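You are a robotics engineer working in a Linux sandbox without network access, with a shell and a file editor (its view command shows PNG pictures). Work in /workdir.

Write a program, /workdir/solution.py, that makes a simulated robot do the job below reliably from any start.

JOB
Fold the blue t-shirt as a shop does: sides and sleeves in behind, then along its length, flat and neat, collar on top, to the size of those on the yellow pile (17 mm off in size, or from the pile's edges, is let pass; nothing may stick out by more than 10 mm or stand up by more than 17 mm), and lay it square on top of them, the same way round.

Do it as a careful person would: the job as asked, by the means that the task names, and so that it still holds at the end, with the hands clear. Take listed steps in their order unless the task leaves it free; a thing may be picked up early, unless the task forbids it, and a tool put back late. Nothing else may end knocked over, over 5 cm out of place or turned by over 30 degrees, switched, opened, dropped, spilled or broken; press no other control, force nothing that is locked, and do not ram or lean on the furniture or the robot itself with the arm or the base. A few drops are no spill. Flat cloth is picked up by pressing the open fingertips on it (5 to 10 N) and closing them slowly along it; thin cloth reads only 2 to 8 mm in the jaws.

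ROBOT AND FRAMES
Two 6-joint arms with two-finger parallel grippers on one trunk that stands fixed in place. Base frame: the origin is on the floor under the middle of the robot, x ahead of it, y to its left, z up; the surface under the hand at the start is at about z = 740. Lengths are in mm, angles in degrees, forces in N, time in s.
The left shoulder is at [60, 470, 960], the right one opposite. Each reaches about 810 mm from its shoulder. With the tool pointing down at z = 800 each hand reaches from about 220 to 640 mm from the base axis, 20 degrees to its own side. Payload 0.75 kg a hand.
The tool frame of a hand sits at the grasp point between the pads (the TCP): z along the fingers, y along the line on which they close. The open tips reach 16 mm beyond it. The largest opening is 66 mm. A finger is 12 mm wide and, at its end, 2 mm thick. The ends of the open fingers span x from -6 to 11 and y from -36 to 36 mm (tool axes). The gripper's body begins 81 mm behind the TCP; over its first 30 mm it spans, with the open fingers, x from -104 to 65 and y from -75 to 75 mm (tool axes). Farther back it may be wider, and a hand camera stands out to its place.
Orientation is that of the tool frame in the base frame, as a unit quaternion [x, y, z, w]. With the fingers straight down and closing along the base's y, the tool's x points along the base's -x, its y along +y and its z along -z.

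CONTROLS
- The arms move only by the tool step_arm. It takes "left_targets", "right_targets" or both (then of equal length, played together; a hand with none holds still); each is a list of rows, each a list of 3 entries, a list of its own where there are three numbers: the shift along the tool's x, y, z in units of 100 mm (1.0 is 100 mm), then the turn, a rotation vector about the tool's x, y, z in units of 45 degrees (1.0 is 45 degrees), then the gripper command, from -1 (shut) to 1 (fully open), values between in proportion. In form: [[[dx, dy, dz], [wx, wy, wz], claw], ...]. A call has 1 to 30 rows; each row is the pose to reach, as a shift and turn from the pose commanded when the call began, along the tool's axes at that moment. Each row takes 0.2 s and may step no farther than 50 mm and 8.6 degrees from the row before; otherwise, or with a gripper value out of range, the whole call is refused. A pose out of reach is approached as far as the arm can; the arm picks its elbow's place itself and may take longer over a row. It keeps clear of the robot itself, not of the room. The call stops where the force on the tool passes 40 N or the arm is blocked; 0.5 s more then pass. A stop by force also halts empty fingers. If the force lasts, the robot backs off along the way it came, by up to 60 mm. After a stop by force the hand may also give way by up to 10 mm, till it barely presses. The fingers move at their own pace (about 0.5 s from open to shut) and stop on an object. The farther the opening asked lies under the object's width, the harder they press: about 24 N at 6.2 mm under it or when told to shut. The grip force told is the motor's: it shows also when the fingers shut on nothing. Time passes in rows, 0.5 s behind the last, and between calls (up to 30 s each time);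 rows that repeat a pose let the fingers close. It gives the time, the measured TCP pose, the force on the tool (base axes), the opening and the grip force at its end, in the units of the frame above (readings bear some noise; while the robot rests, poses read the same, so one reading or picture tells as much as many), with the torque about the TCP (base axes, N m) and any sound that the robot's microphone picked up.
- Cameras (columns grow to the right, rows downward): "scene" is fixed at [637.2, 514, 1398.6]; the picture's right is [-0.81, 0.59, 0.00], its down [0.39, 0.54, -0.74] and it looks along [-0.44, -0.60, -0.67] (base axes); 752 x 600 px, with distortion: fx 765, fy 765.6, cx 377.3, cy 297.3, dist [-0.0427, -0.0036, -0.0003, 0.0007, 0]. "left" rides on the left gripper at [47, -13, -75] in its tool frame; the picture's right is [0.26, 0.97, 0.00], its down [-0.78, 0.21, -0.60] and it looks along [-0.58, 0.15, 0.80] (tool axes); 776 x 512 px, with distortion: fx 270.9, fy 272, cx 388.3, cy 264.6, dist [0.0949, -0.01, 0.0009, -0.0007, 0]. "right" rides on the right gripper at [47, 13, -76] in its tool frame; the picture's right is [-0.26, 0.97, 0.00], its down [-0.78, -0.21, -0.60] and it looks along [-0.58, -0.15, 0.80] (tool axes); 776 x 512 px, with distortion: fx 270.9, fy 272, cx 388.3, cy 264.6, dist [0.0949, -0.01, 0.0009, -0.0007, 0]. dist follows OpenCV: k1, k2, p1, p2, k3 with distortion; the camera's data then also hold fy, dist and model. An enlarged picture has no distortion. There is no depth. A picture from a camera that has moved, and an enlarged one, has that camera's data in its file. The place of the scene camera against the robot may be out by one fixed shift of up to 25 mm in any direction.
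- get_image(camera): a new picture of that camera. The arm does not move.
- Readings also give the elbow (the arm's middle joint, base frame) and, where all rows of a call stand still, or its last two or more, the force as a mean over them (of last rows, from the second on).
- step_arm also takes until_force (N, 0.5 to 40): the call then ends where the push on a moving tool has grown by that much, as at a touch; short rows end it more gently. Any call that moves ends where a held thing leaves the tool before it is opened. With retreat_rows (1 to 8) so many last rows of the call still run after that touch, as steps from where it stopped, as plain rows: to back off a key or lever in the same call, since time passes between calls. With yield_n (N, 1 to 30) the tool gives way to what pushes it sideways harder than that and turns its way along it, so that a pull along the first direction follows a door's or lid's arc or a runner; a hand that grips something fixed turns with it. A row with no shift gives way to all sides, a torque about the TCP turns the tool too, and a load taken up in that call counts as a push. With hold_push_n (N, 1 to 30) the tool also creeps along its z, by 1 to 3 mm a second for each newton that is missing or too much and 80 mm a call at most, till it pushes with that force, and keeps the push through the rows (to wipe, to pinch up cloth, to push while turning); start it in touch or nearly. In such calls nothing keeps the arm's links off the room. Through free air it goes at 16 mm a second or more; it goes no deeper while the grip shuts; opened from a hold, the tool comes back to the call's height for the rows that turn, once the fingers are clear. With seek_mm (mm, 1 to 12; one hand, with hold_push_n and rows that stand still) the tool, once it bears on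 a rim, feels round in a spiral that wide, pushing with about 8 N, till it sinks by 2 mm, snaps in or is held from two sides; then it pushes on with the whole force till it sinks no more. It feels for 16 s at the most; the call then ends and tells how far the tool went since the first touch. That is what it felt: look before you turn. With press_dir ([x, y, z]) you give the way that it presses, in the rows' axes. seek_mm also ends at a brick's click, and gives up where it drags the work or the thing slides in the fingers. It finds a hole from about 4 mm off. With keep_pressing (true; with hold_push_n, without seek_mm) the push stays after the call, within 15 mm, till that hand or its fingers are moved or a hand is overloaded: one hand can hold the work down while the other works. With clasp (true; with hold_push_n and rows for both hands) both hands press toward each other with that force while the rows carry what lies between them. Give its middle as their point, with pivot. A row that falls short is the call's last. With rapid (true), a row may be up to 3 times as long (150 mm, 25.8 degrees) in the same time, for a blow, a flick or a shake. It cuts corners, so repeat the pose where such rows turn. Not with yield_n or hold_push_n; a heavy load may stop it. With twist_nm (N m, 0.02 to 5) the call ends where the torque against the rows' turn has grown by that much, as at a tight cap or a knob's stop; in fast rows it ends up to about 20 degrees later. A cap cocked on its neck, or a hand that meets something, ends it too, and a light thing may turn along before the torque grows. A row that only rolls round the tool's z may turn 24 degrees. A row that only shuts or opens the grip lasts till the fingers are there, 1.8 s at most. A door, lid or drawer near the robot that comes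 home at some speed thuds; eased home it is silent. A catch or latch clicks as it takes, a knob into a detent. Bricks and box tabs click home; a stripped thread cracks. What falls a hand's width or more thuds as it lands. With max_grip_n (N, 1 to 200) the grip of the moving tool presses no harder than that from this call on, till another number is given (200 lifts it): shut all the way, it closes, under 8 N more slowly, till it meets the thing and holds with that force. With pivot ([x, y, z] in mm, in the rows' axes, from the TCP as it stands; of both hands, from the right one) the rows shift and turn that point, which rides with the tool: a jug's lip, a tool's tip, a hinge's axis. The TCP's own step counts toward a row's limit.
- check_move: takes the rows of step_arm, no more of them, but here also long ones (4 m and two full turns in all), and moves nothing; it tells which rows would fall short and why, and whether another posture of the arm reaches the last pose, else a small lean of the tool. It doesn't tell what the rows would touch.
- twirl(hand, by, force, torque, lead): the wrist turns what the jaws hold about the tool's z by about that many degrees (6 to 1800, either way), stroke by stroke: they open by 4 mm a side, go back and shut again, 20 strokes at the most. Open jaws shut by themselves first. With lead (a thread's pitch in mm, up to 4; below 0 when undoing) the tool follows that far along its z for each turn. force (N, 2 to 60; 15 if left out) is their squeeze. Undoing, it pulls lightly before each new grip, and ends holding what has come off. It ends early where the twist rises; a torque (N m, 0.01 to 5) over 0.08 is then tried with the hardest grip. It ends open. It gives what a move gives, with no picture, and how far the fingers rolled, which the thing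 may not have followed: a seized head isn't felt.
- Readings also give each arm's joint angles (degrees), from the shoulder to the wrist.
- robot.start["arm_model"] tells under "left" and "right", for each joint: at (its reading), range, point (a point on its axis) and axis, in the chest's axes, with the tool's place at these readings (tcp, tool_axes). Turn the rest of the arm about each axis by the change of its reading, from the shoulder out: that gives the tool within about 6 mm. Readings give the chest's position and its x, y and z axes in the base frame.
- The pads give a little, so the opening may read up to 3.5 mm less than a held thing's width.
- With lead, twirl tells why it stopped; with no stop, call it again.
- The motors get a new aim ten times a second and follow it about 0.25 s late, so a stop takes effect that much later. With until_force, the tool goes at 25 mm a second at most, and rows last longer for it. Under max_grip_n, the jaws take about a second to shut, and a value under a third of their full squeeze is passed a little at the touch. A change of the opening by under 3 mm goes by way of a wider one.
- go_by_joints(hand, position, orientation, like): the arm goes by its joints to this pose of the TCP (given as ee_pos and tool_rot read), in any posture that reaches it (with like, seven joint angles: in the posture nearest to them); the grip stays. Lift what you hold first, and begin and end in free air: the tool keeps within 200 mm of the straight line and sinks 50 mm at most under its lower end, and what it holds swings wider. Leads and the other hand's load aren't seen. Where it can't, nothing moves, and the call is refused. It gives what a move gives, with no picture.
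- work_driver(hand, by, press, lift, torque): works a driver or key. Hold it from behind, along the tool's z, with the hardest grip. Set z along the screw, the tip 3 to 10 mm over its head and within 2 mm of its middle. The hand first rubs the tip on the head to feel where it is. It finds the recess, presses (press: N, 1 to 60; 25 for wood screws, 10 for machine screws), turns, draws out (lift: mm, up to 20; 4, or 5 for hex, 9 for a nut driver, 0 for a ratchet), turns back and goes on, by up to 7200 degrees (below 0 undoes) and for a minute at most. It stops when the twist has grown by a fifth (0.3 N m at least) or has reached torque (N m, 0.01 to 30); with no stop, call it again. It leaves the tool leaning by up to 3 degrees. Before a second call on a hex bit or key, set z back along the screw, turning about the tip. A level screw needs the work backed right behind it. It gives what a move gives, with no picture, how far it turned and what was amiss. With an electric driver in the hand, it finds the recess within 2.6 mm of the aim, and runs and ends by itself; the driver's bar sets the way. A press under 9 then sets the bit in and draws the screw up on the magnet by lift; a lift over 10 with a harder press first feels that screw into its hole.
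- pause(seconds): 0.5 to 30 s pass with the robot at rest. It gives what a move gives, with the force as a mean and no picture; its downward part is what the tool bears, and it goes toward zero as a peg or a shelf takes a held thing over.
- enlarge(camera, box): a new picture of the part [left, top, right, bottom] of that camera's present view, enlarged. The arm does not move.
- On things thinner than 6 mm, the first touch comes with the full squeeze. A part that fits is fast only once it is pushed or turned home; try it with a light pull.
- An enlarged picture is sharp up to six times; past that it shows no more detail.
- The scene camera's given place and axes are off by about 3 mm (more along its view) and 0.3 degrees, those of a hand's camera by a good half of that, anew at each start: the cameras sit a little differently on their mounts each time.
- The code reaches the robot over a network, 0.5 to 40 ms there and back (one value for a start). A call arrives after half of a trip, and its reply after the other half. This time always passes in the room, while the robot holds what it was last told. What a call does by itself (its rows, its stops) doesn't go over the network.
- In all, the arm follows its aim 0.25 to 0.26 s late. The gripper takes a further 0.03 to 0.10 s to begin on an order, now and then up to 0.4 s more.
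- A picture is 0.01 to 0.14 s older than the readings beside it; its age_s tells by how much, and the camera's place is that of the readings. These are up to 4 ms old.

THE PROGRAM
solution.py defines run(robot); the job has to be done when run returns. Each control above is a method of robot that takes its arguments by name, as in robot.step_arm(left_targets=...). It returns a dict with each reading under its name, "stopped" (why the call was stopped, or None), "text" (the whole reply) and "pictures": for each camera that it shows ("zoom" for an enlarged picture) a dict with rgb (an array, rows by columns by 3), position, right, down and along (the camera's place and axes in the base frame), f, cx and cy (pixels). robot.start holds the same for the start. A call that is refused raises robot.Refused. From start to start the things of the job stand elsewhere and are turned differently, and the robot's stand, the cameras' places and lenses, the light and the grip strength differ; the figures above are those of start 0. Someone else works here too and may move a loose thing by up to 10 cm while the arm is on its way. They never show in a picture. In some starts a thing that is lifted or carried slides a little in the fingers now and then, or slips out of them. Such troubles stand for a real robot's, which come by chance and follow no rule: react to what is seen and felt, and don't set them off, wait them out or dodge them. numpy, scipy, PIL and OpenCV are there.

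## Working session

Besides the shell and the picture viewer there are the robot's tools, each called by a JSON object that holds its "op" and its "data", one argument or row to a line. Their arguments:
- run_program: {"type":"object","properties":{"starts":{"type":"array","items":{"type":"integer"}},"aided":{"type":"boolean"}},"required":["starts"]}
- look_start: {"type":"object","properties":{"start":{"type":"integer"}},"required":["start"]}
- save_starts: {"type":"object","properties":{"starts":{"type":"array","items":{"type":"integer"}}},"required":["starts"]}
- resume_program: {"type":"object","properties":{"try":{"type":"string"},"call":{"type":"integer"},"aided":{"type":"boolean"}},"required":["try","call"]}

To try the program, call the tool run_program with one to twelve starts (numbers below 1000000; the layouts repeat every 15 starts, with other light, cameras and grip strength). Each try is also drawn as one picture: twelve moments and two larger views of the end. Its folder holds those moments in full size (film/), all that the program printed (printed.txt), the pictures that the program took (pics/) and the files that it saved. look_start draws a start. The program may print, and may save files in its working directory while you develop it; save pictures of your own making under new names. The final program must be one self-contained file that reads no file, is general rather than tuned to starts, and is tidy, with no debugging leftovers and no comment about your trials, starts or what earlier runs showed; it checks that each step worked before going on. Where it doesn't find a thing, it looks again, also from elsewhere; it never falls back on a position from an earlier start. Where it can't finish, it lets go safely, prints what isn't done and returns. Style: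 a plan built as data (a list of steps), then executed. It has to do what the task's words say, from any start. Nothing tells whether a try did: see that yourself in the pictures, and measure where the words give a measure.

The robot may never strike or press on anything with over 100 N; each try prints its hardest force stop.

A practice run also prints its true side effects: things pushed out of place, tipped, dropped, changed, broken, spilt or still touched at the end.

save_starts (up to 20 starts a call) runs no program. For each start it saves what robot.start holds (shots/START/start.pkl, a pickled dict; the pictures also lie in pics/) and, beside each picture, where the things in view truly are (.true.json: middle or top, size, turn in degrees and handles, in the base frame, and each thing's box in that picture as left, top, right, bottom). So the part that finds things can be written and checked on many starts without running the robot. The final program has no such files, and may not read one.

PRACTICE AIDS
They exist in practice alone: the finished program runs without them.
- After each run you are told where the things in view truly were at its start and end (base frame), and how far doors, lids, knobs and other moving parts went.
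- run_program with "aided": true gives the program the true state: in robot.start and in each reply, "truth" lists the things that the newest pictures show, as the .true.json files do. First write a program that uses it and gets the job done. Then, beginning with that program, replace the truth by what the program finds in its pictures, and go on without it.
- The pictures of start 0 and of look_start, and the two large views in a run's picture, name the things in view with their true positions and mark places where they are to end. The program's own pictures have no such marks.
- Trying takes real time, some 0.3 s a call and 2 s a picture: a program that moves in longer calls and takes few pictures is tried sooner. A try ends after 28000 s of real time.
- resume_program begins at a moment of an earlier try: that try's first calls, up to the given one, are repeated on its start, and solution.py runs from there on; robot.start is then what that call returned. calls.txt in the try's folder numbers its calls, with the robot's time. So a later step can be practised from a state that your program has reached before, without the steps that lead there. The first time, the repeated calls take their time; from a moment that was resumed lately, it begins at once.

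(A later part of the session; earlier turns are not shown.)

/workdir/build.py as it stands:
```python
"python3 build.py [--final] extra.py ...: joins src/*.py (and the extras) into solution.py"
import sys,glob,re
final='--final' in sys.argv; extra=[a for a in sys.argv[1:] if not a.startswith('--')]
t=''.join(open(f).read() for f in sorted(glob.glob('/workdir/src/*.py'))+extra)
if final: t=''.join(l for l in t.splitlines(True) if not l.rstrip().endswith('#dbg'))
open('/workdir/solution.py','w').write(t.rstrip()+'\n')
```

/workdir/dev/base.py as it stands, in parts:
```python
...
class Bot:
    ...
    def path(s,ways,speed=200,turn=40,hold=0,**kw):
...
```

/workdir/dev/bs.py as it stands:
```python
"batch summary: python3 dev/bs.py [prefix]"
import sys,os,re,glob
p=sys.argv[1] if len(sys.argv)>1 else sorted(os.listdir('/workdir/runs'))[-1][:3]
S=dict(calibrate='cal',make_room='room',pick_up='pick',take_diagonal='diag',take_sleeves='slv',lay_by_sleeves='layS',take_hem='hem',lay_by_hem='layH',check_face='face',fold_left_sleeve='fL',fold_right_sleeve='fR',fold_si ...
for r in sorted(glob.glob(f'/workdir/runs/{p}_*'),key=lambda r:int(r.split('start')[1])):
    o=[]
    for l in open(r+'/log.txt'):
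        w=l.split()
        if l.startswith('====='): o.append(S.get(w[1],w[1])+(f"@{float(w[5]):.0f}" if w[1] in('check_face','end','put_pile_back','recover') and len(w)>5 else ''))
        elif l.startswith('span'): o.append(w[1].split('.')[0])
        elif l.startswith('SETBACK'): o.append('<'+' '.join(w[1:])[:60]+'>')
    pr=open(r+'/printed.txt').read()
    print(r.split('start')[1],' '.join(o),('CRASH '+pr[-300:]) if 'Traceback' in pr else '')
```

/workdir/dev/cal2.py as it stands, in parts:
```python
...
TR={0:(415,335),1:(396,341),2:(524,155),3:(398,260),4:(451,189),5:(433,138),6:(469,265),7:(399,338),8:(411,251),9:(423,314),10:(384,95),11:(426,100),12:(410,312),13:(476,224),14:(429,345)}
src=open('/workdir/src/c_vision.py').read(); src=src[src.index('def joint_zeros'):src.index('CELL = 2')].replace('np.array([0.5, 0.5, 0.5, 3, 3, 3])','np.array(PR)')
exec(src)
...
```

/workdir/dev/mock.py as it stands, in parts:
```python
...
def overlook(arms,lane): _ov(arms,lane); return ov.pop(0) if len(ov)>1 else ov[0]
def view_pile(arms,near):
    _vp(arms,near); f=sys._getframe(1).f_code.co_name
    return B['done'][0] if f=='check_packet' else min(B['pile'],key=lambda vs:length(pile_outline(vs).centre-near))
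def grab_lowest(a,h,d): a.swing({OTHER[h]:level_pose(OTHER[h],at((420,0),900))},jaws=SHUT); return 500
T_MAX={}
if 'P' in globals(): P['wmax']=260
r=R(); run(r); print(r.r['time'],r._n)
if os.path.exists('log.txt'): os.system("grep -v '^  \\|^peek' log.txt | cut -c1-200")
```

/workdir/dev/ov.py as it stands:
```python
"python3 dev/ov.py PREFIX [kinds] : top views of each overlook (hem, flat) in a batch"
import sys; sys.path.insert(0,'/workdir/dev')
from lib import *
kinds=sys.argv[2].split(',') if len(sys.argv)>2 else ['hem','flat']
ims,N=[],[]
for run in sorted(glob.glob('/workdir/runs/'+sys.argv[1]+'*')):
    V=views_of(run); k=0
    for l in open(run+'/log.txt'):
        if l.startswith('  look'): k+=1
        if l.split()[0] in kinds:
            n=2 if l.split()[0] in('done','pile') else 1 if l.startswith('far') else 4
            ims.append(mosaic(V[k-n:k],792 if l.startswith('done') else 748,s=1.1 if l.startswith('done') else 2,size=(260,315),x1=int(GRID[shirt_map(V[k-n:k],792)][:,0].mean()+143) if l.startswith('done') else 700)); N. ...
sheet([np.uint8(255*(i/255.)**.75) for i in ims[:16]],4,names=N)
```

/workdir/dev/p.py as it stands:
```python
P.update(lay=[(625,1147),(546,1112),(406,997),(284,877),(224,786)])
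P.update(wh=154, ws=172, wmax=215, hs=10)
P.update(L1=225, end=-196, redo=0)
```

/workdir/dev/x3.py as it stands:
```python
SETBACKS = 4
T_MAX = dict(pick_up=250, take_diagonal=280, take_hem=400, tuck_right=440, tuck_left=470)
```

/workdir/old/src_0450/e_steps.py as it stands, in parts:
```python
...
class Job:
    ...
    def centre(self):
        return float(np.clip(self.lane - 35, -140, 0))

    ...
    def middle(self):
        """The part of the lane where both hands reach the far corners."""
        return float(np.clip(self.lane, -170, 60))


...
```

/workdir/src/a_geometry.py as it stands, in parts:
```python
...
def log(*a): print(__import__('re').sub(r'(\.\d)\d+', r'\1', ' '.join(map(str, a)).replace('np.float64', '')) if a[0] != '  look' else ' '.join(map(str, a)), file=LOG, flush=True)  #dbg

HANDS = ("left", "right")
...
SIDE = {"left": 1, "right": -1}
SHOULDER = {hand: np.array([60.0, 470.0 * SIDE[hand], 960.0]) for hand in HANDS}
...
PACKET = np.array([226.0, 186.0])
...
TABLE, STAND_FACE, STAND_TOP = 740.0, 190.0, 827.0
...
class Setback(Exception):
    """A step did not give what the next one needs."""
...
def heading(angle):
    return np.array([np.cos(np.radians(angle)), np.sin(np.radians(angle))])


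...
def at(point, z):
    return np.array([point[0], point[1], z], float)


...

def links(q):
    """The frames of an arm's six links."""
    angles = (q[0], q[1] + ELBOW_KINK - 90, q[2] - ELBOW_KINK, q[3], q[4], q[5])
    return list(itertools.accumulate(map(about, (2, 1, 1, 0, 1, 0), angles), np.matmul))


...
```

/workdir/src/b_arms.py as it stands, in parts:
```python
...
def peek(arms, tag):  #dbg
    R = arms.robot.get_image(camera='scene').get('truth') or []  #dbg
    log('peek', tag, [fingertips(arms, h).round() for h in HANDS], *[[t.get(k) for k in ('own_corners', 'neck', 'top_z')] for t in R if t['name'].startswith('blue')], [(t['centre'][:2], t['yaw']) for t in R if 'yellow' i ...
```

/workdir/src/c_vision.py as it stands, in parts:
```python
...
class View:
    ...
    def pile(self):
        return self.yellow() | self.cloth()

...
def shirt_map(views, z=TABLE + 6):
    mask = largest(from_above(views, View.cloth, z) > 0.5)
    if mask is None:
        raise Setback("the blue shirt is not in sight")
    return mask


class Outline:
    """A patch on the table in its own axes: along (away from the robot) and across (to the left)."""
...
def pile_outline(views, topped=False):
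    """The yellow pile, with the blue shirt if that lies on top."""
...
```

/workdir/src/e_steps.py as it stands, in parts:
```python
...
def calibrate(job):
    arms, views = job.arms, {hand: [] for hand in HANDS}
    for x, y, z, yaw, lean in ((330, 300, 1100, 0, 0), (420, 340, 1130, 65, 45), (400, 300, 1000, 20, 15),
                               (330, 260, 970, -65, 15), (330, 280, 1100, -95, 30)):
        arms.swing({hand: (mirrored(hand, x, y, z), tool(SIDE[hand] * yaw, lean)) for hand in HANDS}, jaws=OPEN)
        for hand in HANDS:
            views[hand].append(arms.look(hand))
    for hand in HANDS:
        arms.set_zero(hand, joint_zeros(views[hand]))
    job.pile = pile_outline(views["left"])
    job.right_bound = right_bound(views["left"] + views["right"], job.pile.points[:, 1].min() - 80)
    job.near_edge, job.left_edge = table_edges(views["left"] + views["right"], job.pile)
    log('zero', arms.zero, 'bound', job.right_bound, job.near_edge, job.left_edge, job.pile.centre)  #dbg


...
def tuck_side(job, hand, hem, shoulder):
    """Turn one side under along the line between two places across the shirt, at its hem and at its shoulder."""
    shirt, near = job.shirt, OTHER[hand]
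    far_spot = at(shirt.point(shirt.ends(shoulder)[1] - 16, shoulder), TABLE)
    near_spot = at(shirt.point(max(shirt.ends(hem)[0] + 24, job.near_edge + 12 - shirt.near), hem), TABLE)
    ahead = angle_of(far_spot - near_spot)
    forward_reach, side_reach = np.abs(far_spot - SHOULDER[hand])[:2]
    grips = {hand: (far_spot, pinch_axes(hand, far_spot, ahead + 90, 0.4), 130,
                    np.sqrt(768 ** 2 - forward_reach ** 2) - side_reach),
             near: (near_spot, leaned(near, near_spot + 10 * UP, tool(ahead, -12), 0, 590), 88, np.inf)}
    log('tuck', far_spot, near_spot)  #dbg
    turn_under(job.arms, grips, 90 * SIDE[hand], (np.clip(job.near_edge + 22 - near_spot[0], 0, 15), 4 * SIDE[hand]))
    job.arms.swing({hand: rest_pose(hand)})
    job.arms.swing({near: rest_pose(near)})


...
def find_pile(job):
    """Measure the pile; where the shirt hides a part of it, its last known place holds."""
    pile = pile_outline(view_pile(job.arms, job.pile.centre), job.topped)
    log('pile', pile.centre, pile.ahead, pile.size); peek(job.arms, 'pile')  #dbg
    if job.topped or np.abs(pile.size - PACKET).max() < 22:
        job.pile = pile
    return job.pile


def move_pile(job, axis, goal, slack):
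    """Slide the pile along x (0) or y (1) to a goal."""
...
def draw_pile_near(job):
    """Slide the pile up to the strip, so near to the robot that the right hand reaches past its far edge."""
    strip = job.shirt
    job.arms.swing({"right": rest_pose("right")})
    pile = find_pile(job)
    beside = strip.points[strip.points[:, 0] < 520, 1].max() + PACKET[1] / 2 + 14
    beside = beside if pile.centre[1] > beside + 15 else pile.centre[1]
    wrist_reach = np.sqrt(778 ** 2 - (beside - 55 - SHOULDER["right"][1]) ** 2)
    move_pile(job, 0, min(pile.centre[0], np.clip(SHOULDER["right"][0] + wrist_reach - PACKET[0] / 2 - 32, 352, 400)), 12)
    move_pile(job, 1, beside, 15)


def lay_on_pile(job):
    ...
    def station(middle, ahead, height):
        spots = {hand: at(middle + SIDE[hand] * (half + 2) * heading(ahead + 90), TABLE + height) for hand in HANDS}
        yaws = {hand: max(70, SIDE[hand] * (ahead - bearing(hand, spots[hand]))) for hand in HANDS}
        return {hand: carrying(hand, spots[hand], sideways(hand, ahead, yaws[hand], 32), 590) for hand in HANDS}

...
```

```bash
cd /workdir; python3 - <<'E'
import sys,re; sys.path.insert(0,'dev'); from ed import sub
sub('c_vision.py',("""    if mask is None:
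        raise Setback("the yellow pile is not in sight")
    return Outline(mask)
""","""    return None if mask is None else Outline(mask)
"""))
sub('e_steps.py',("""    job.pile = pile_outline(views["left"])
""","""    job.pile = pile_outline(views["left"]) or pile_outline(overlook(arms, 100))
    if job.pile is None:
        raise Setback("the yellow pile is not in sight")
"""),
("""    log('pile', pile.centre, pile.ahead, pile.size); peek(job.arms, 'pile')  #dbg
    if job.topped or np.abs(pile.size - PACKET).max() < 22:
""","""    log('pile', pile and (pile.centre, pile.ahead, pile.size)); peek(job.arms, 'pile')  #dbg
    if pile and (job.topped or np.abs(pile.size - PACKET).max() < 22):
"""))
E
sed -i "s/min(B\['pile'\],/min(B['pile'][:3],/" dev/mock.py; python3 build.py dev/p.py dev/x3.py; time python3 dev/mock.py 2>&1 | tail -70
```

```text
===== lay_on_pile call 133 t 277.4
pinch miss {'left': array([-0., -0.,  4.]), 'right': array([0., 0., 4.])}
widths [5, 5]
half 43.4 9.5
SETBACK the right hand does not reach [552. 282. 925.]
===== take_diagonal call 142 t 296.1
span 500
span 500
===== take_sleeves call 149 t 315.4
far scene right [(array([588.7, 211.6]), (619.1)), (array([ 579.1, -251. ]), (629.1))]
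far tip right [ 579.1 -251. ]
pinch miss {'right': array([-0., -0.,  4.])}
===== lay_by_sleeves call 160 t 334.9
===== take_hem call 164 t 345.7
hem {'left': array([175.6,  53.9]), 'right': array([194.7, -79.3])} 134.5 8.1 print 588.0
SETBACK the hem does not lie spread out
===== make_room call 170 t 354.9
pile (array([407.5, 312.7]), 7.2, array([221.4, 180. ]))
lane -3.0 15.0
===== pick_up call 172 t 357.3
pinch miss {'left': array([-0., -0.,  4.])}
===== take_diagonal call 181 t 372.6
span 500
span 500
===== take_sleeves call 188 t 391.9
far scene right [(array([588.7, 211.6]), (619.1)), (array([ 579.1, -251. ]), (629.1))]
far tip right [ 579.1 -251. ]
pinch miss {'right': array([-0., -0.,  4.])}
===== lay_by_sleeves call 199 t 411.4
===== take_hem call 203 t 422.2
hem {'left': array([175.6,  53.9]), 'right': array([194.7, -79.3])} 134.5 8.1 print 588.0
SETBACK the hem does not lie spread out
===== make_room call 209 t 431.4
pile (array([407.5, 312.7]), 7.2, array([221.4, 180. ]))
lane -3.0 15.0
===== pick_up call 211 t 433.8
pinch miss {'left': array([-0., -0.,  4.])}
===== take_diagonal call 220 t 449.1
span 500
span 500
===== take_sleeves call 227 t 468.4
far scene right [(array([588.7, 211.6]), (619.1)), (array([ 579.1, -251. ]), (629.1))]
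far tip right [ 579.1 -251. ]
pinch miss {'right': array([-0., -0.,  4.])}
===== lay_by_sleeves call 238 t 487.9
===== take_hem call 242 t 498.7
hem {'left': array([175.6,  53.9]), 'right': array([194.7, -79.3])} 134.5 8.1 print 588.0
SETBACK the hem does not lie spread out
===== make_room call 248 t 507.9
pile (array([407.5, 312.7]), 7.2, array([221.4, 180. ]))
lane -3.0 15.0
===== pick_up call 250 t 510.3
pinch miss {'left': array([-0., -0.,  4.])}
===== take_diagonal call 259 t 525.6
span 500
span 500
===== take_sleeves call 266 t 544.9
far scene right [(array([588.7, 211.6]), (619.1)), (array([ 579.1, -251. ]), (629.1))]
far tip right [ 579.1 -251. ]
pinch miss {'right': array([-0., -0.,  4.])}
===== lay_by_sleeves call 277 t 564.4
===== take_hem call 281 t 575.2
hem {'left': array([175.6,  53.9]), 'right': array([194.7, -79.3])} 134.5 8.1 print 588.0
SETBACK the hem does not lie spread out
Could not fold it along its length and lay it on the pile: the right hand does not reach [552. 282. 925.].
Could not hold it by both hem corners: the hem does not lie spread out.
Could not hold it by both hem corners: the hem does not lie spread out.
Could not hold it by both hem corners: the hem does not lie spread out.
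Could not hold it by both hem corners: the hem does not lie spread out.
578.8999999999997 283
real	0m12.312s
user	0m12.250s
sys	0m0.462s
```

```bash
cd /workdir; python3 - <<'E'
import sys,re; sys.path.insert(0,'dev'); from ed import sub
sub('e_steps.py',("""        spots = {hand: at(middle + SIDE[hand] * (half + 2) * heading(ahead + 90), TABLE + height) for hand in HANDS}
""","""        middle = np.minimum(middle, (farthest("right", middle[1] - half, 788), np.inf))
        spots = {hand: at(middle + SIDE[hand] * (half + 2) * heading(ahead + 90), TABLE + height) for hand in HANDS}
"""),
("""    wrist_reach = np.sqrt(778 ** 2 - (beside - 55 - SHOULDER["right"][1]) ** 2)
    move_pile(job, 0, min(pile.centre[0], np.clip(SHOULDER["right"][0] + wrist_reach - PACKET[0] / 2 - 32, 352, 400)), 12)
""","""    near = np.clip(farthest("right", beside - 55, 778) - PACKET[0] / 2 - 32, 352, 400)
    move_pile(job, 0, min(pile.centre[0], near), 12)
"""),
("np.sqrt(768 ** 2 - forward_reach ** 2)","np.sqrt(max(768 ** 2 - forward_reach ** 2, side_reach ** 2))"))
sub('a_geometry.py',("def links(q):","""def farthest(hand, y, reach):
    \"\"\"The x at which the line y is the given reach away from the shoulder.\"\"\"
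    return SHOULDER[hand][0] + np.sqrt(max(0.0, reach ** 2 - (y - SHOULDER[hand][1]) ** 2))


def links(q):"""))
s=open('dev/mock.py').read().replace("T_MAX={}","""T_MAX={}
_po=pile_outline
def pile_outline(v,t=False):
    o=_po(v,t); f=sys._getframe(1)
    if f.f_code.co_name=='find_pile': o.centre=f.f_locals['job'].pile.centre
    return o""")
open('dev/mock.py','w').write(s)
E
python3 build.py dev/p.py dev/x3.py; time python3 dev/mock.py 2>&1 | tail -70
```

```text
===== calibrate call 0 t 0.0
zero {'left': array([-0.8, -0. , -0. ,  6.5,  0.2,  2.4]), 'right': array([-0.1,  0.2,  0.2,  0.6,  1.6,  0.5])} bound -222.0 206.0 476.0 [405.6 309.2]
===== make_room call 7 t 12.9
pile (array([405.6, 309.2]), 7.2, array([221.4, 180. ]))
lane -3.0 15.0
===== pick_up call 9 t 18.3
pinch miss {'left': array([-0., -0.,  4.])}
===== take_diagonal call 18 t 34.8
span 500
span 500
===== take_sleeves call 25 t 54.1
far scene right [(array([588.7, 211.6]), (619.1)), (array([ 579.1, -251. ]), (629.1))]
far tip right [ 579.1 -251. ]
pinch miss {'right': array([-0., -0.,  4.])}
===== lay_by_sleeves call 36 t 73.6
===== take_hem call 40 t 84.4
hem {'left': array([359.5, 119.4]), 'right': array([ 374.2, -182.3])} 302.0 2.8 print 464.0
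closer left [9.9 1.8]
closer right [  6.5 -11.8]
pinch miss {'left': array([ 0., -0.,  4.]), 'right': array([-0.,  0.,  4.])}
widths [5, 5]
===== lay_flat call 48 t 97.2
===== check_flat call 52 t 110.6
flat 181.0 [434. 396.] collar -19.9 1056.0 left [148, 147, 146, 146, 144, 166, 178, 133] right [-170, -172, -172, -174, -174, -216, -206, -155]
===== tuck_right call 54 t 114.8
tuck [580. -98. 740.] [218. -82. 740.]
pinch miss {'right': array([ 0., -0.,  4.]), 'left': array([ 0., -0.,  4.])}
widths [5, 5]
===== check_right call 66 t 138.5
flat 179.0 [424. 290.] collar 12.0 932.0 left [131, 144, 152, 160, 176, 191, 169, 97] right [-87, -80, -74, -66, -58, -51, -44, -38]
===== tuck_left call 68 t 141.7
tuck [536. 124. 740.] [218.  62. 740.]
pinch miss {'left': array([ 0., -0.,  4.]), 'right': array([-0., -0.,  4.])}
widths [5, 5]
===== check_strip call 80 t 165.1
flat 173.0 [434. 210.] collar -61.9 588.0 left [56, 67, 80, 90, 96, 104, 114, 120] right [-86, -72, -65, -58, -51, -43, -38, -30]
===== draw_pile_near call 82 t 168.3
pile (array([405.6, 309.2]), 7.2, array([221.4, 180. ]))
pushed left [-0.2 -0.  -1. ] 66.0 [489.1 309.2 753. ] [489.1 309.2]
pile (array([363.1, 309.2]), 7.2, array([221.4, 180. ]))
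pushed left [ 0.  -0.5 -0.9] 66.0 [363.  317.2 752.9] [363.1 317. ]
pile (array([363.1, 221. ]), 0.0, array([224., 182.]))
===== lay_on_pile call 101 t 207.6
pinch miss {'left': array([-0., -0.,  4.]), 'right': array([0., 0., 4.])}
widths [5, 5]
half 43.4 9.5
widths [5, 5]
===== check_packet call 115 t 242.4
done [-37.1   9. ] [222. 190.] far,left,near,right [-42.1   8.   34.1 -10. ] widths [144, 158, 166, 180, 186]
===== put_pile_back call 117 t 245.6
pushed left [ 0.   0.5 -0.9] 66.0 [363.1 213.2 753. ] [363.1 213.2]
pile (array([363.1, 309.2]), 7.4, array([210.7, 175.4]))
pushed left [ 0.  0. -1.] 66.0 [289.6 309.2 753. ] [289.6 309.2]
pile (array([405.6, 309.2]), 7.4, array([210.7, 175.4]))
===== end call 133 t 278.4
Not done: the folded shirt lies on the pile, but does not match its edges.
278.4999999999999 133
real	0m8.251s
user	0m8.062s
sys	0m0.582s
```

```bash
cd /workdir; for p in $(ls runs | cut -c1-3 | uniq -c | awk '$1>=6{print $2}' | tail -2); do for d in runs/${p}_*; do l=$(grep -o "t=[0-9.]* r=[0-9]*" $d/log.txt | tail -1); echo "$d $l $(stat -c %y $d/log.txt | cut -c12-19)"; done; done
```

```text
runs/081_start15 t=437.6 r=2809 05:25:27
runs/081_start16 t=286.2 r=1440 05:03:14
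runs/081_start17 t=87.5 r=128 04:41:23
runs/081_start18 t=368.3 r=2064 05:13:41
runs/081_start19 t=308.2 r=1486 05:03:41
runs/081_start20 t=90.5 r=121 04:40:46
runs/081_start21 t=305.3 r=1761 05:08:41
runs/081_start23 t=465.4 r=2874 05:26:33
runs/081_start25 t=92.0 r=132 04:41:23
runs/081_start26 t=90.2 r=128 04:40:46
runs/081_start27 t=446.0 r=2857 05:26:49
runs/081_start28 t=419.5 r=2600 05:22:04
```

{"op": "run_program", "data": {
  "starts": [45,47,48,50,56,58],
  "aided": true
}}

```text
start 45: the program ran to its end; ended at 301 s after 203 calls; force stops 0; side effects: none; picture: runs/105_start45/film.png
truly, at the start (base frame, mm): blue t-shirt middle [482.0, 110.0, 768.0], its own corners (two of the hem, then the upper outer ends) [[515.0, 40.0, 742.0], [440.0, 100.0, 741.0], [560.0, 149.0, 741.0], [531.0, 112.0, 776.0]], the middle of its top edge [524.0, 123.0, 769.0], 22% lying open; folded yellow t-shirt middle [415.0, 335.0, 771.0], turned -86.0 degrees; folded yellow t-shirt middle [428.0, 342.0, 750.0], turned -89.0 degrees; light switch rocker middle [783.0, 320.0, 1193.0], turned to 7.0 degrees (shut -7.0, open 7.0)
truly, at the end (base frame, mm): blue t-shirt middle [499.0, 20.0, 749.0], its own corners (two of the hem, then the upper outer ends) [[332.0, -133.0, 747.0], [321.0, 177.0, 748.0], [565.0, 233.0, 747.0], [566.0, -217.0, 748.0]], the middle of its top edge [562.0, 15.0, 742.0], 64% lying open; folded yellow t-shirt middle [415.0, 335.0, 771.0], turned -86.0 degrees
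truly, parts that move: light switch rocker turns from -7 (shut) to 7 (open) degrees: 7 at the start, 7 to 7 on the way, 7 at the end; brown carton left bottom flap turns from 90 (shut) to 0 (open) degrees: 0 at the start, 0 to 0 on the way, 0 at the end; brown carton left wall turns from 90 (shut) to 0 (open) degrees: 2 at the start, 2 to 2 on the way, 2 at the end; brown carton front bottom flap turns from 90 (shut) to 0 (open) degrees: 0 at the start, 0 to 0 on the way, 0 at the end; brown carton left top flap turns from 90 (shut) to 0 (open) degrees: 0 at the start, 0 to 0 on the way, 0 at the end; brown carton front top flap turns from 90 (shut) to 0 (open) degrees: 0 at the start, 0 to 0 on the way, 0 at the end; brown carton back wall turns from 90 (shut) to 0 (open) degrees: 178 at the start, 178 to 178 on the way, 178 at the end; brown carton back top flap turns from 90 (shut) to 0 (open) degrees: 0 at the start, 0 to 0 on the way, 0 at the end
Could not hold it by both hem corners: the hem does not lie spread out.

start 47: the program ran to its end; ended at 285 s after 182 calls; force stops 0; side effects: tee pile was pushed out of place; boat tee is still touched; picture: runs/105_start47/film.png
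truly, at the start (base frame, mm): blue t-shirt middle [495.0, -80.0, 768.0], its own corners (two of the hem, then the upper outer ends) [[566.0, -112.0, 742.0], [470.0, -114.0, 741.0], [529.0, 0.0, 741.0], [531.0, -46.0, 776.0]], the middle of its top edge [519.0, -42.0, 769.0], 22% lying open; red tape gun middle [589.0, -456.0, 769.0], turned 10.0 degrees; folded yellow t-shirt middle [524.0, 155.0, 771.0], turned -79.0 degrees; folded yellow t-shirt middle [534.0, 167.0, 750.0], turned -82.0 degrees; brown carton left top flap middle [485.0, -605.0, 749.0], turned to 0.0 degrees (shut 90.0, open 0.0); brown carton left wall middle [395.0, -605.0, 749.0], turned to 2.0 degrees (shut 90.0, open 0.0); brown carton front top flap middle [489.0, -640.0, 742.0], turned to 0.0 degrees (shut 90.0, open 0.0); brown carton left bottom flap middle [305.0, -605.0, 749.0], turned to 0.0 degrees (shut 90.0, open 0.0); brown carton middle [395.0, -640.0, 742.0], turned -90.0 degrees; brown carton front bottom flap middle [301.0, -640.0, 742.0], turned to 0.0 degrees (shut 90.0, open 0.0)
truly, at the end (base frame, mm): blue t-shirt middle [366.0, -78.0, 826.0], its own corners (two of the hem, then the upper outer ends) [[461.0, -87.0, 742.0], [299.0, 111.0, 742.0], [432.0, 39.0, 743.0], [363.0, -187.0, 1055.0]], the middle of its top edge [431.0, -182.0, 833.0], 27% lying open; folded yellow t-shirt middle [552.0, 268.0, 771.0], turned -101.0 degrees; folded yellow t-shirt middle [554.0, 253.0, 750.0], turned -98.0 degrees
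truly, parts that move: brown carton left top flap turns from 90 (shut) to 0 (open) degrees: 0 at the start, 0 to 0 on the way, 0 at the end; brown carton left wall turns from 90 (shut) to 0 (open) degrees: 2 at the start, 2 to 2 on the way, 2 at the end; brown carton front top flap turns from 90 (shut) to 0 (open) degrees: 0 at the start, 0 to 0 on the way, 0 at the end; brown carton left bottom flap turns from 90 (shut) to 0 (open) degrees: 0 at the start, 0 to 0 on the way, 0 at the end; brown carton front bottom flap turns from 90 (shut) to 0 (open) degrees: 0 at the start, 0 to 0 on the way, 0 at the end; door lever turns from 0 (shut) to 40 (open) degrees: -0 at the start, -0 to -0 on the way, -0 at the end; light switch rocker turns from -7 (shut) to 7 (open) degrees: 7 at the start, 7 to 7 on the way, 7 at the end
Could not hold it by a hem corner and the opposite sleeve: the shirt does not hang out to its full length.
Could not hold it by both sleeves: the blue shirt is not in sight.

start 48: the program ran to its end; ended at 268 s after 187 calls; force stops 0; side effects: none; picture: runs/105_start48/film.png
truly, at the start (base frame, mm): blue t-shirt middle [310.0, 40.0, 768.0], its own corners (two of the hem, then the upper outer ends) [[369.0, -10.0, 742.0], [276.0, 15.0, 741.0], [365.0, 108.0, 741.0], [354.0, 63.0, 776.0]], the middle of its top edge [343.0, 70.0, 769.0], 22% lying open; folded yellow t-shirt middle [398.0, 260.0, 771.0], turned -103.0 degrees; folded yellow t-shirt middle [407.0, 259.0, 750.0], turned -105.0 degrees; red tape gun middle [489.0, -356.0, 769.0], turned 10.0 degrees
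truly, at the end (base frame, mm): blue t-shirt middle [509.0, -84.0, 750.0], its own corners (two of the hem, then the upper outer ends) [[396.0, 105.0, 742.0], [596.0, 163.0, 742.0], [525.0, -146.0, 741.0], [342.0, -245.0, 748.0]], the middle of its top edge [540.0, -270.0, 764.0], 59% lying open; folded yellow t-shirt middle [402.0, 285.0, 771.0], turned -91.0 degrees; red tape gun middle [489.0, -356.0, 769.0], turned 10.0 degrees; folded yellow t-shirt middle [412.0, 288.0, 750.0], turned -94.0 degrees; brown carton left wall middle [295.0, -505.0, 749.0], turned to 2.0 degrees (shut 90.0, open 0.0); brown carton left top flap middle [385.0, -505.0, 749.0], turned to 0.0 degrees (shut 90.0, open 0.0); brown carton left bottom flap middle [205.0, -505.0, 749.0], turned to 0.0 degrees (shut 90.0, open 0.0); brown carton middle [295.0, -540.0, 742.0], turned -90.0 degrees; brown carton front top flap middle [389.0, -540.0, 742.0], turned to 0.0 degrees (shut 90.0, open 0.0); brown carton front bottom flap middle [201.0, -540.0, 742.0], turned to 0.0 degrees (shut 90.0, open 0.0)
truly, parts that move: brown carton left wall turns from 90 (shut) to 0 (open) degrees: 2 at the start, 2 to 2 on the way, 2 at the end; brown carton left top flap turns from 90 (shut) to 0 (open) degrees: 0 at the start, 0 to 0 on the way, 0 at the end; brown carton left bottom flap turns from 90 (shut) to 0 (open) degrees: 0 at the start, 0 to 0 on the way, 0 at the end; brown carton front top flap turns from 90 (shut) to 0 (open) degrees: 0 at the start, 0 to 0 on the way, 0 at the end; brown carton front bottom flap turns from 90 (shut) to 0 (open) degrees: 0 at the start, 0 to 0 on the way, 0 at the end; door lever turns from 0 (shut) to 40 (open) degrees: -0 at the start, -0 to -0 on the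 way, -0 at the end; light switch rocker turns from -7 (shut) to 7 (open) degrees: 7 at the start, 7 to 7 on the way, 7 at the end
Could not hold it by both hem corners: the hem does not lie spread out.
Could not hold it by both hem corners: the hem does not lie spread out.

start 50: the program ran to its end; ended at 285 s after 205 calls; force stops 0; side effects: tee pile was pushed out of place; picture: runs/105_start50/film.png
truly, at the start (base frame, mm): blue t-shirt middle [418.0, -138.0, 768.0], its own corners (two of the hem, then the upper outer ends) [[481.0, -182.0, 742.0], [386.0, -167.0, 741.0], [466.0, -66.0, 741.0], [460.0, -111.0, 776.0]], the middle of its top edge [448.0, -105.0, 769.0], 22% lying open; folded yellow t-shirt middle [433.0, 138.0, 771.0], turned -85.0 degrees; red tape gun middle [539.0, -506.0, 769.0], turned 10.0 degrees; brown carton left wall middle [345.0, -655.0, 749.0], turned to 2.0 degrees (shut 90.0, open 0.0); brown carton left top flap middle [435.0, -655.0, 749.0], turned to 0.0 degrees (shut 90.0, open 0.0); brown carton left bottom flap middle [255.0, -655.0, 749.0], turned to 0.0 degrees (shut 90.0, open 0.0); brown carton middle [345.0, -690.0, 742.0], turned -90.0 degrees; brown carton front top flap middle [439.0, -690.0, 742.0], turned to 0.0 degrees (shut 90.0, open 0.0)
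truly, at the end (base frame, mm): blue t-shirt middle [437.0, -62.0, 745.0], its own corners (two of the hem, then the upper outer ends) [[217.0, 104.0, 744.0], [206.0, -192.0, 745.0], [520.0, -240.0, 741.0], [584.0, 81.0, 754.0]], the middle of its top edge [637.0, -70.0, 742.0], 90% lying open; folded yellow t-shirt middle [433.0, 203.0, 771.0], turned -87.0 degrees; folded yellow t-shirt middle [445.0, 208.0, 750.0], turned -89.0 degrees; red tape gun middle [539.0, -506.0, 769.0], turned 10.0 degrees
truly, parts that move: brown carton left wall turns from 90 (shut) to 0 (open) degrees: 2 at the start, 2 to 2 on the way, 2 at the end; brown carton left top flap turns from 90 (shut) to 0 (open) degrees: 0 at the start, 0 to 0 on the way, 0 at the end; brown carton left bottom flap turns from 90 (shut) to 0 (open) degrees: 0 at the start, 0 to 0 on the way, 0 at the end; brown carton front top flap turns from 90 (shut) to 0 (open) degrees: 0 at the start, 0 to 0 on the way, 0 at the end; door lever turns from 0 (shut) to 40 (open) degrees: -0 at the start, -0 to -0 on the way, -0 at the end; light switch rocker turns from -7 (shut) to 7 (open) degrees: 7 at the start, 7 to 7 on the way, 7 at the end; brown carton front bottom flap turns from 90 (shut) to 0 (open) degrees: 0 at the start, 0 to 0 on the way, 0 at the end
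Could not fold the right side and sleeve in behind: the fingers did not get the cloth.
Could not fold the right side and sleeve in behind: the fingers did not get the cloth.
Could not fold the right side and sleeve in behind: the fingers did not get the cloth.

start 56: the program ran to its end; ended at 371 s after 244 calls; force stops 0; side effects: tee pile was pushed out of place; picture: runs/105_start56/film.png
truly, at the start (base frame, mm): blue t-shirt middle [532.0, -141.0, 768.0], its own corners (two of the hem, then the upper outer ends) [[594.0, -188.0, 742.0], [500.0, -169.0, 741.0], [583.0, -70.0, 741.0], [575.0, -116.0, 776.0]], the middle of its top edge [563.0, -109.0, 769.0], 22% lying open; folded yellow t-shirt middle [426.0, 100.0, 771.0], turned -81.0 degrees; folded yellow t-shirt middle [438.0, 111.0, 750.0], turned -84.0 degrees
truly, at the end (base frame, mm): blue t-shirt middle [401.0, -53.0, 743.0], its own corners (two of the hem, then the upper outer ends) [[253.0, 99.0, 732.0], [254.0, -191.0, 734.0], [478.0, -223.0, 743.0], [529.0, 101.0, 767.0]], the middle of its top edge [593.0, -51.0, 742.0], 76% lying open; folded yellow t-shirt middle [437.0, 196.0, 771.0], turned -87.0 degrees; folded yellow t-shirt middle [448.0, 200.0, 750.0], turned -89.0 degrees
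truly, parts that move: brown carton left bottom flap turns from 90 (shut) to 0 (open) degrees: 0 at the start, 0 to 0 on the way, 0 at the end; brown carton left wall turns from 90 (shut) to 0 (open) degrees: 2 at the start, 2 to 2 on the way, 2 at the end; light switch rocker turns from -7 (shut) to 7 (open) degrees: 7 at the start, 7 to 7 on the way, 7 at the end; brown carton left top flap turns from 90 (shut) to 0 (open) degrees: 0 at the start, 0 to 0 on the way, 0 at the end; brown carton front top flap turns from 90 (shut) to 0 (open) degrees: 0 at the start, 0 to 0 on the way, 0 at the end; brown carton front bottom flap turns from 90 (shut) to 0 (open) degrees: 0 at the start, 0 to 0 on the way, 0 at the end

start 58: the program ran to its end; ended at 530 s after 342 calls; force stops 0; side effects: none; picture: runs/105_start58/film.png
truly, at the start (base frame, mm): blue t-shirt middle [424.0, -88.0, 768.0], its own corners (two of the hem, then the upper outer ends) [[466.0, -154.0, 742.0], [384.0, -103.0, 741.0], [496.0, -40.0, 741.0], [473.0, -80.0, 776.0]], the middle of its top edge [464.0, -70.0, 769.0], 22% lying open; folded yellow t-shirt middle [476.0, 224.0, 771.0], turned -97.0 degrees; folded yellow t-shirt middle [486.0, 221.0, 750.0], turned -99.0 degrees
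truly, at the end (base frame, mm): blue t-shirt middle [474.0, 196.0, 798.0], its own corners (two of the hem, then the upper outer ends) [[561.0, 233.0, 783.0], [553.0, 170.0, 785.0], [537.0, 117.0, 787.0], [542.0, 242.0, 794.0]], the middle of its top edge [591.0, 212.0, 781.0], 26% lying open; folded yellow t-shirt middle [473.0, 208.0, 771.0], turned -90.0 degrees; folded yellow t-shirt middle [474.0, 208.0, 750.0], turned -90.0 degrees; red tape gun middle [539.0, -406.0, 769.0], turned 10.0 degrees; brown carton left wall middle [345.0, -555.0, 749.0], turned to 2.0 degrees (shut 90.0, open 0.0); brown carton left bottom flap middle [255.0, -555.0, 749.0], turned to 0.0 degrees (shut 90.0, open 0.0); brown carton left top flap middle [435.0, -555.0, 749.0], turned to 0.0 degrees (shut 90.0, open 0.0)
truly, parts that move: brown carton left wall turns from 90 (shut) to 0 (open) degrees: 2 at the start, 2 to 2 on the way, 2 at the end; brown carton left bottom flap turns from 90 (shut) to 0 (open) degrees: 0 at the start, 0 to 0 on the way, 0 at the end; brown carton left top flap turns from 90 (shut) to 0 (open) degrees: 0 at the start, 0 to 0 on the way, 0 at the end; door lever turns from 0 (shut) to 40 (open) degrees: -0 at the start, -0 to -0 on the way, -0 at the end; brown carton front top flap turns from 90 (shut) to 0 (open) degrees: 0 at the start, 0 to 0 on the way, 0 at the end; brown carton front bottom flap turns from 90 (shut) to 0 (open) degrees: 0 at the start, 0 to 0 on the way, 0 at the end; light switch rocker turns from -7 (shut) to 7 (open) degrees: 7 at the start, 7 to 7 on the way, 7 at the end
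Could not hold it by both hem corners: the hem does not lie spread out.
The shirt lies folded on the pile.
```

```bash
cd /workdir; python3 dev/bs.py; python3 dev/ov.py $(ls runs | tail -1 | cut -c1-3) hem
```

```text
45 cal room pick diag None None 339 485 slv layS hem <the hem does not lie spread out> room pick diag 222 196 425 slv layS hem pick 
47 cal room pick diag 295 None None None None None None <the shirt does not hang out to its full length> room pick diag 271 480 slv <the blue shirt is not in sight> diag 
48 cal room pick diag 375 438 slv layS hem <the hem does not lie spread out> room pick diag 331 450 slv layS hem <the hem does not lie spread out> room pick 
50 cal room pick diag 323 450 slv layS hem lay_flat check_flat tuck_right <the fingers did not get the cloth> check_flat tuck_right <the fingers did not get the cloth> check_flat tuck_right <the fingers did not get the cloth> room pick 
56 cal room pick diag 339 442 slv layS hem pick diag 399 444 slv layS hem lay_flat check_flat hem lay_flat check_flat hem lay_flat check_flat room pick 
58 cal room pick diag 311 427 slv diag 426 slv layS hem <the hem does not lie spread out> room pick diag 431 424 slv layS hem lay_flat check_flat tuck_right check_right tuck_left check_strip draw lay check_packet back@494 end@530 
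```

View /workdir/view/a.png

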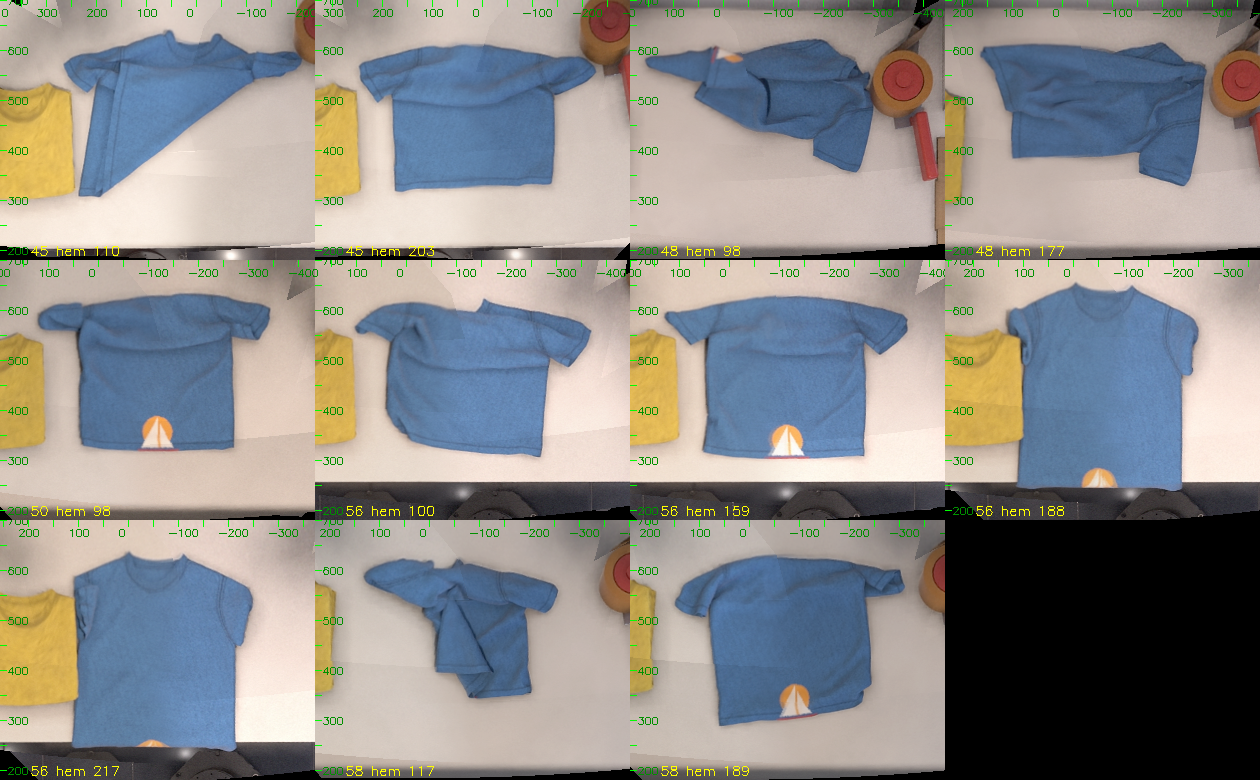

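```bash
cd /workdir; for s in 45 47 48; do echo "== $s"; grep "^peek diag\|^peek sleeves\|^peek spread\|^hem \|^far \|^span\|STOP\|SETB\|^lane\|^tip" runs/105_start$s/log.txt | sed 's/array//g; s/\.0//g; s/\.,/,/g; s/\.\]/]/g; s/  */ /g; s/(\[/[/g; s/\])/]/g; s/, /,/g; s/\[(\[.*//' | cut -c1-170; done
```

```text
== 45
lane 22 15
tip [469.7 -45.1 880. ]
tip [465.7 -49.1 880. ]
span None
tip [471.6 -30.1 884.7]
tip [467.6 -36.1 888.7]
span None
tip [468.6 -29.4 885. ]
tip [464.6 -33.4 885. ]
span 339
tip [485.3 2.9 880. ]
tip [485.3 -1.1 880. ]
span 485
far scene left 
peek diag [[285,258,812],[ 286,-215,813]] [[[280,272,820],[482,69,761],[279,-217,801],[489,156,741]],[430,-87,742],835] [[415,335],-86)]
far tip left [500.2 141.5]
peek sleeves [[ 245,220,1128],[ 245,-176,1126]] [[[203,237,808],[258,148,1072],[238,-177,1116],[245,221,1128]],[312,17,1001],1145] [[415,335],-86)]
peek spread [[ 294,189,1155],[ 295,-146,1148]] [[[311,239,742],[573,153,754],[579,-195,741],[569,251,746]],[617,12,742],776] [[415,335],-86)]
hem {'left': [310.9,233.1],'right': [386.7,88.9]} 162.8 27.7 print 0
SETBACK the hem does not lie spread out
lane 22 15
tip [475.7 7.7 950.9]
tip [487.7 19.7 950.9]
span 222.2
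tip [458.8 22.4 935. ]
tip [462.8 18.4 935. ]
span 196.6
tip [390.1 -47.5 933.4]
tip [406.1 -7.5 933.4]
span 425.5
far scene left 
peek diag [[284,229,812],[ 284,-186,810]] [[[427,80,742],[279,247,822],[532,108,741],[287,-183,880]],[422,-121,742],887] [[415,335],-86)]
far tip left [533.3 89.6]
peek sleeves [[ 243,219,1128],[ 246,-176,1125]] [[[234,-122,820],[237,183,817],[247,213,1123],[252,-162,1189]],[270,-6,1039],1193] [[415,335],-86)]
peek spread [[ 296,190,1153],[ 296,-144,1149]] [[[332,-133,747],[321,177,748],[565,233,747],[566,-217,748]],[562,15,742],783] [[415,335],-86)]
hem {'left': [319.9,171.8],'right': [ 334.4,-132.5]} 304.7 2.7 print 0
== 47
lane -100 -20
tip [510.7 4.7 903.3]
tip [422.7 -25.3 903.3]
span 295.3
tip [421.1 56.6 935.4]
tip [457.1 32.6 931.4]
span None
tip [424.4 49.4 936. ]
tip [448.4 41.4 932. ]
span None
tip [424. 46.5 936.1]
tip [452. 38.5 932.1]
span None
tip [424. 50.5 932.1]
tip [448. 38.5 932.1]
span None
tip [423.6 47.7 935.1]
tip [451.6 39.7 931.1]
span None
tip [427.6 47.7 935.1]
tip [455.6 35.7 931.1]
span None
SETBACK the shirt does not hang out to its full length
lane -98 -18
tip [509.7 -1.3 935.6]
tip [521.7 14.7 935.6]
span 271.8
tip [469. -32.2 886.8]
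tip [465. -8.2 886.8]
span 480.7
far scene left 
peek diag [[284,138,807],[ 285,-333,813]] [[[467,-44,742],[291,141,791],[430,74,742],[283,-332,808]],[433,-176,743],821] []
SETBACK the blue shirt is not in sight
== 48
lane -48 -5
tip [413.6 -35.3 875.6]
tip [413.6 -39.3 875.6]
span 375.8
tip [436.6 41.2 923.1]
tip [436.6 41.2 923.1]
span 438
far scene right 
peek diag [[284,164,809],[ 285,-259,812]] [[[280,176,791],[288,44,752],[271,-272,816],[529,87,741]],[486,-167,742],843] [[402,285],-91)]
far tip right [526.5 -85.1]
peek sleeves [[ 245,147,1123],[ 242,-247,1126]] [[[240,155,1106],[222,54,1010],[215,-270,853],[283,-135,966]],[235,-269,1116],1146] [[402,285],-91)]
peek spread [[ 296,126,1152],[ 296,-218,1156]] [[[566,149,742],[505,60,744],[369,-268,742],[557,-123,741]],[572,-259,751],790] [[402,285],-91)]
hem {'left': [457.2,-26.5],'right': [ 361.6,-268.3]} 260 -21.5 print 168
SETBACK the hem does not lie spread out
lane -48 -5
tip [498.7 -33. 910.7]
tip [498.7 -29. 910.7]
span 331.5
tip [416.4 13.5 909.8]
tip [420.4 5.5 905.8]
span 450.9
far scene right 
peek diag [[285,171,808],[ 284,-267,812]] [[[349,38,742],[281,187,806],[544,54,741],[262,-281,811]],[486,-190,748],829] [[402,285],-91)]
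far tip right [ 526.2 -111.7]
peek sleeves [[ 245,150,1124],[ 243,-246,1128]] [[[224,92,860],[241,165,1121],[282,-150,948],[180,-248,857]],[245,-259,1113],1142] [[402,285],-91)]
peek spread [[ 297,125,1152],[ 295,-216,1155]] [[[396,105,742],[596,163,742],[525,-146,741],[342,-245,748]],[540,-270,764],786] [[402,285],-91)]
hem {'left': [386.6,98.7],'right': [ 335.8,-246.6]} 348.9 -8.3 print 0
SETBACK the hem does not lie spread out
lane -48 -5
```

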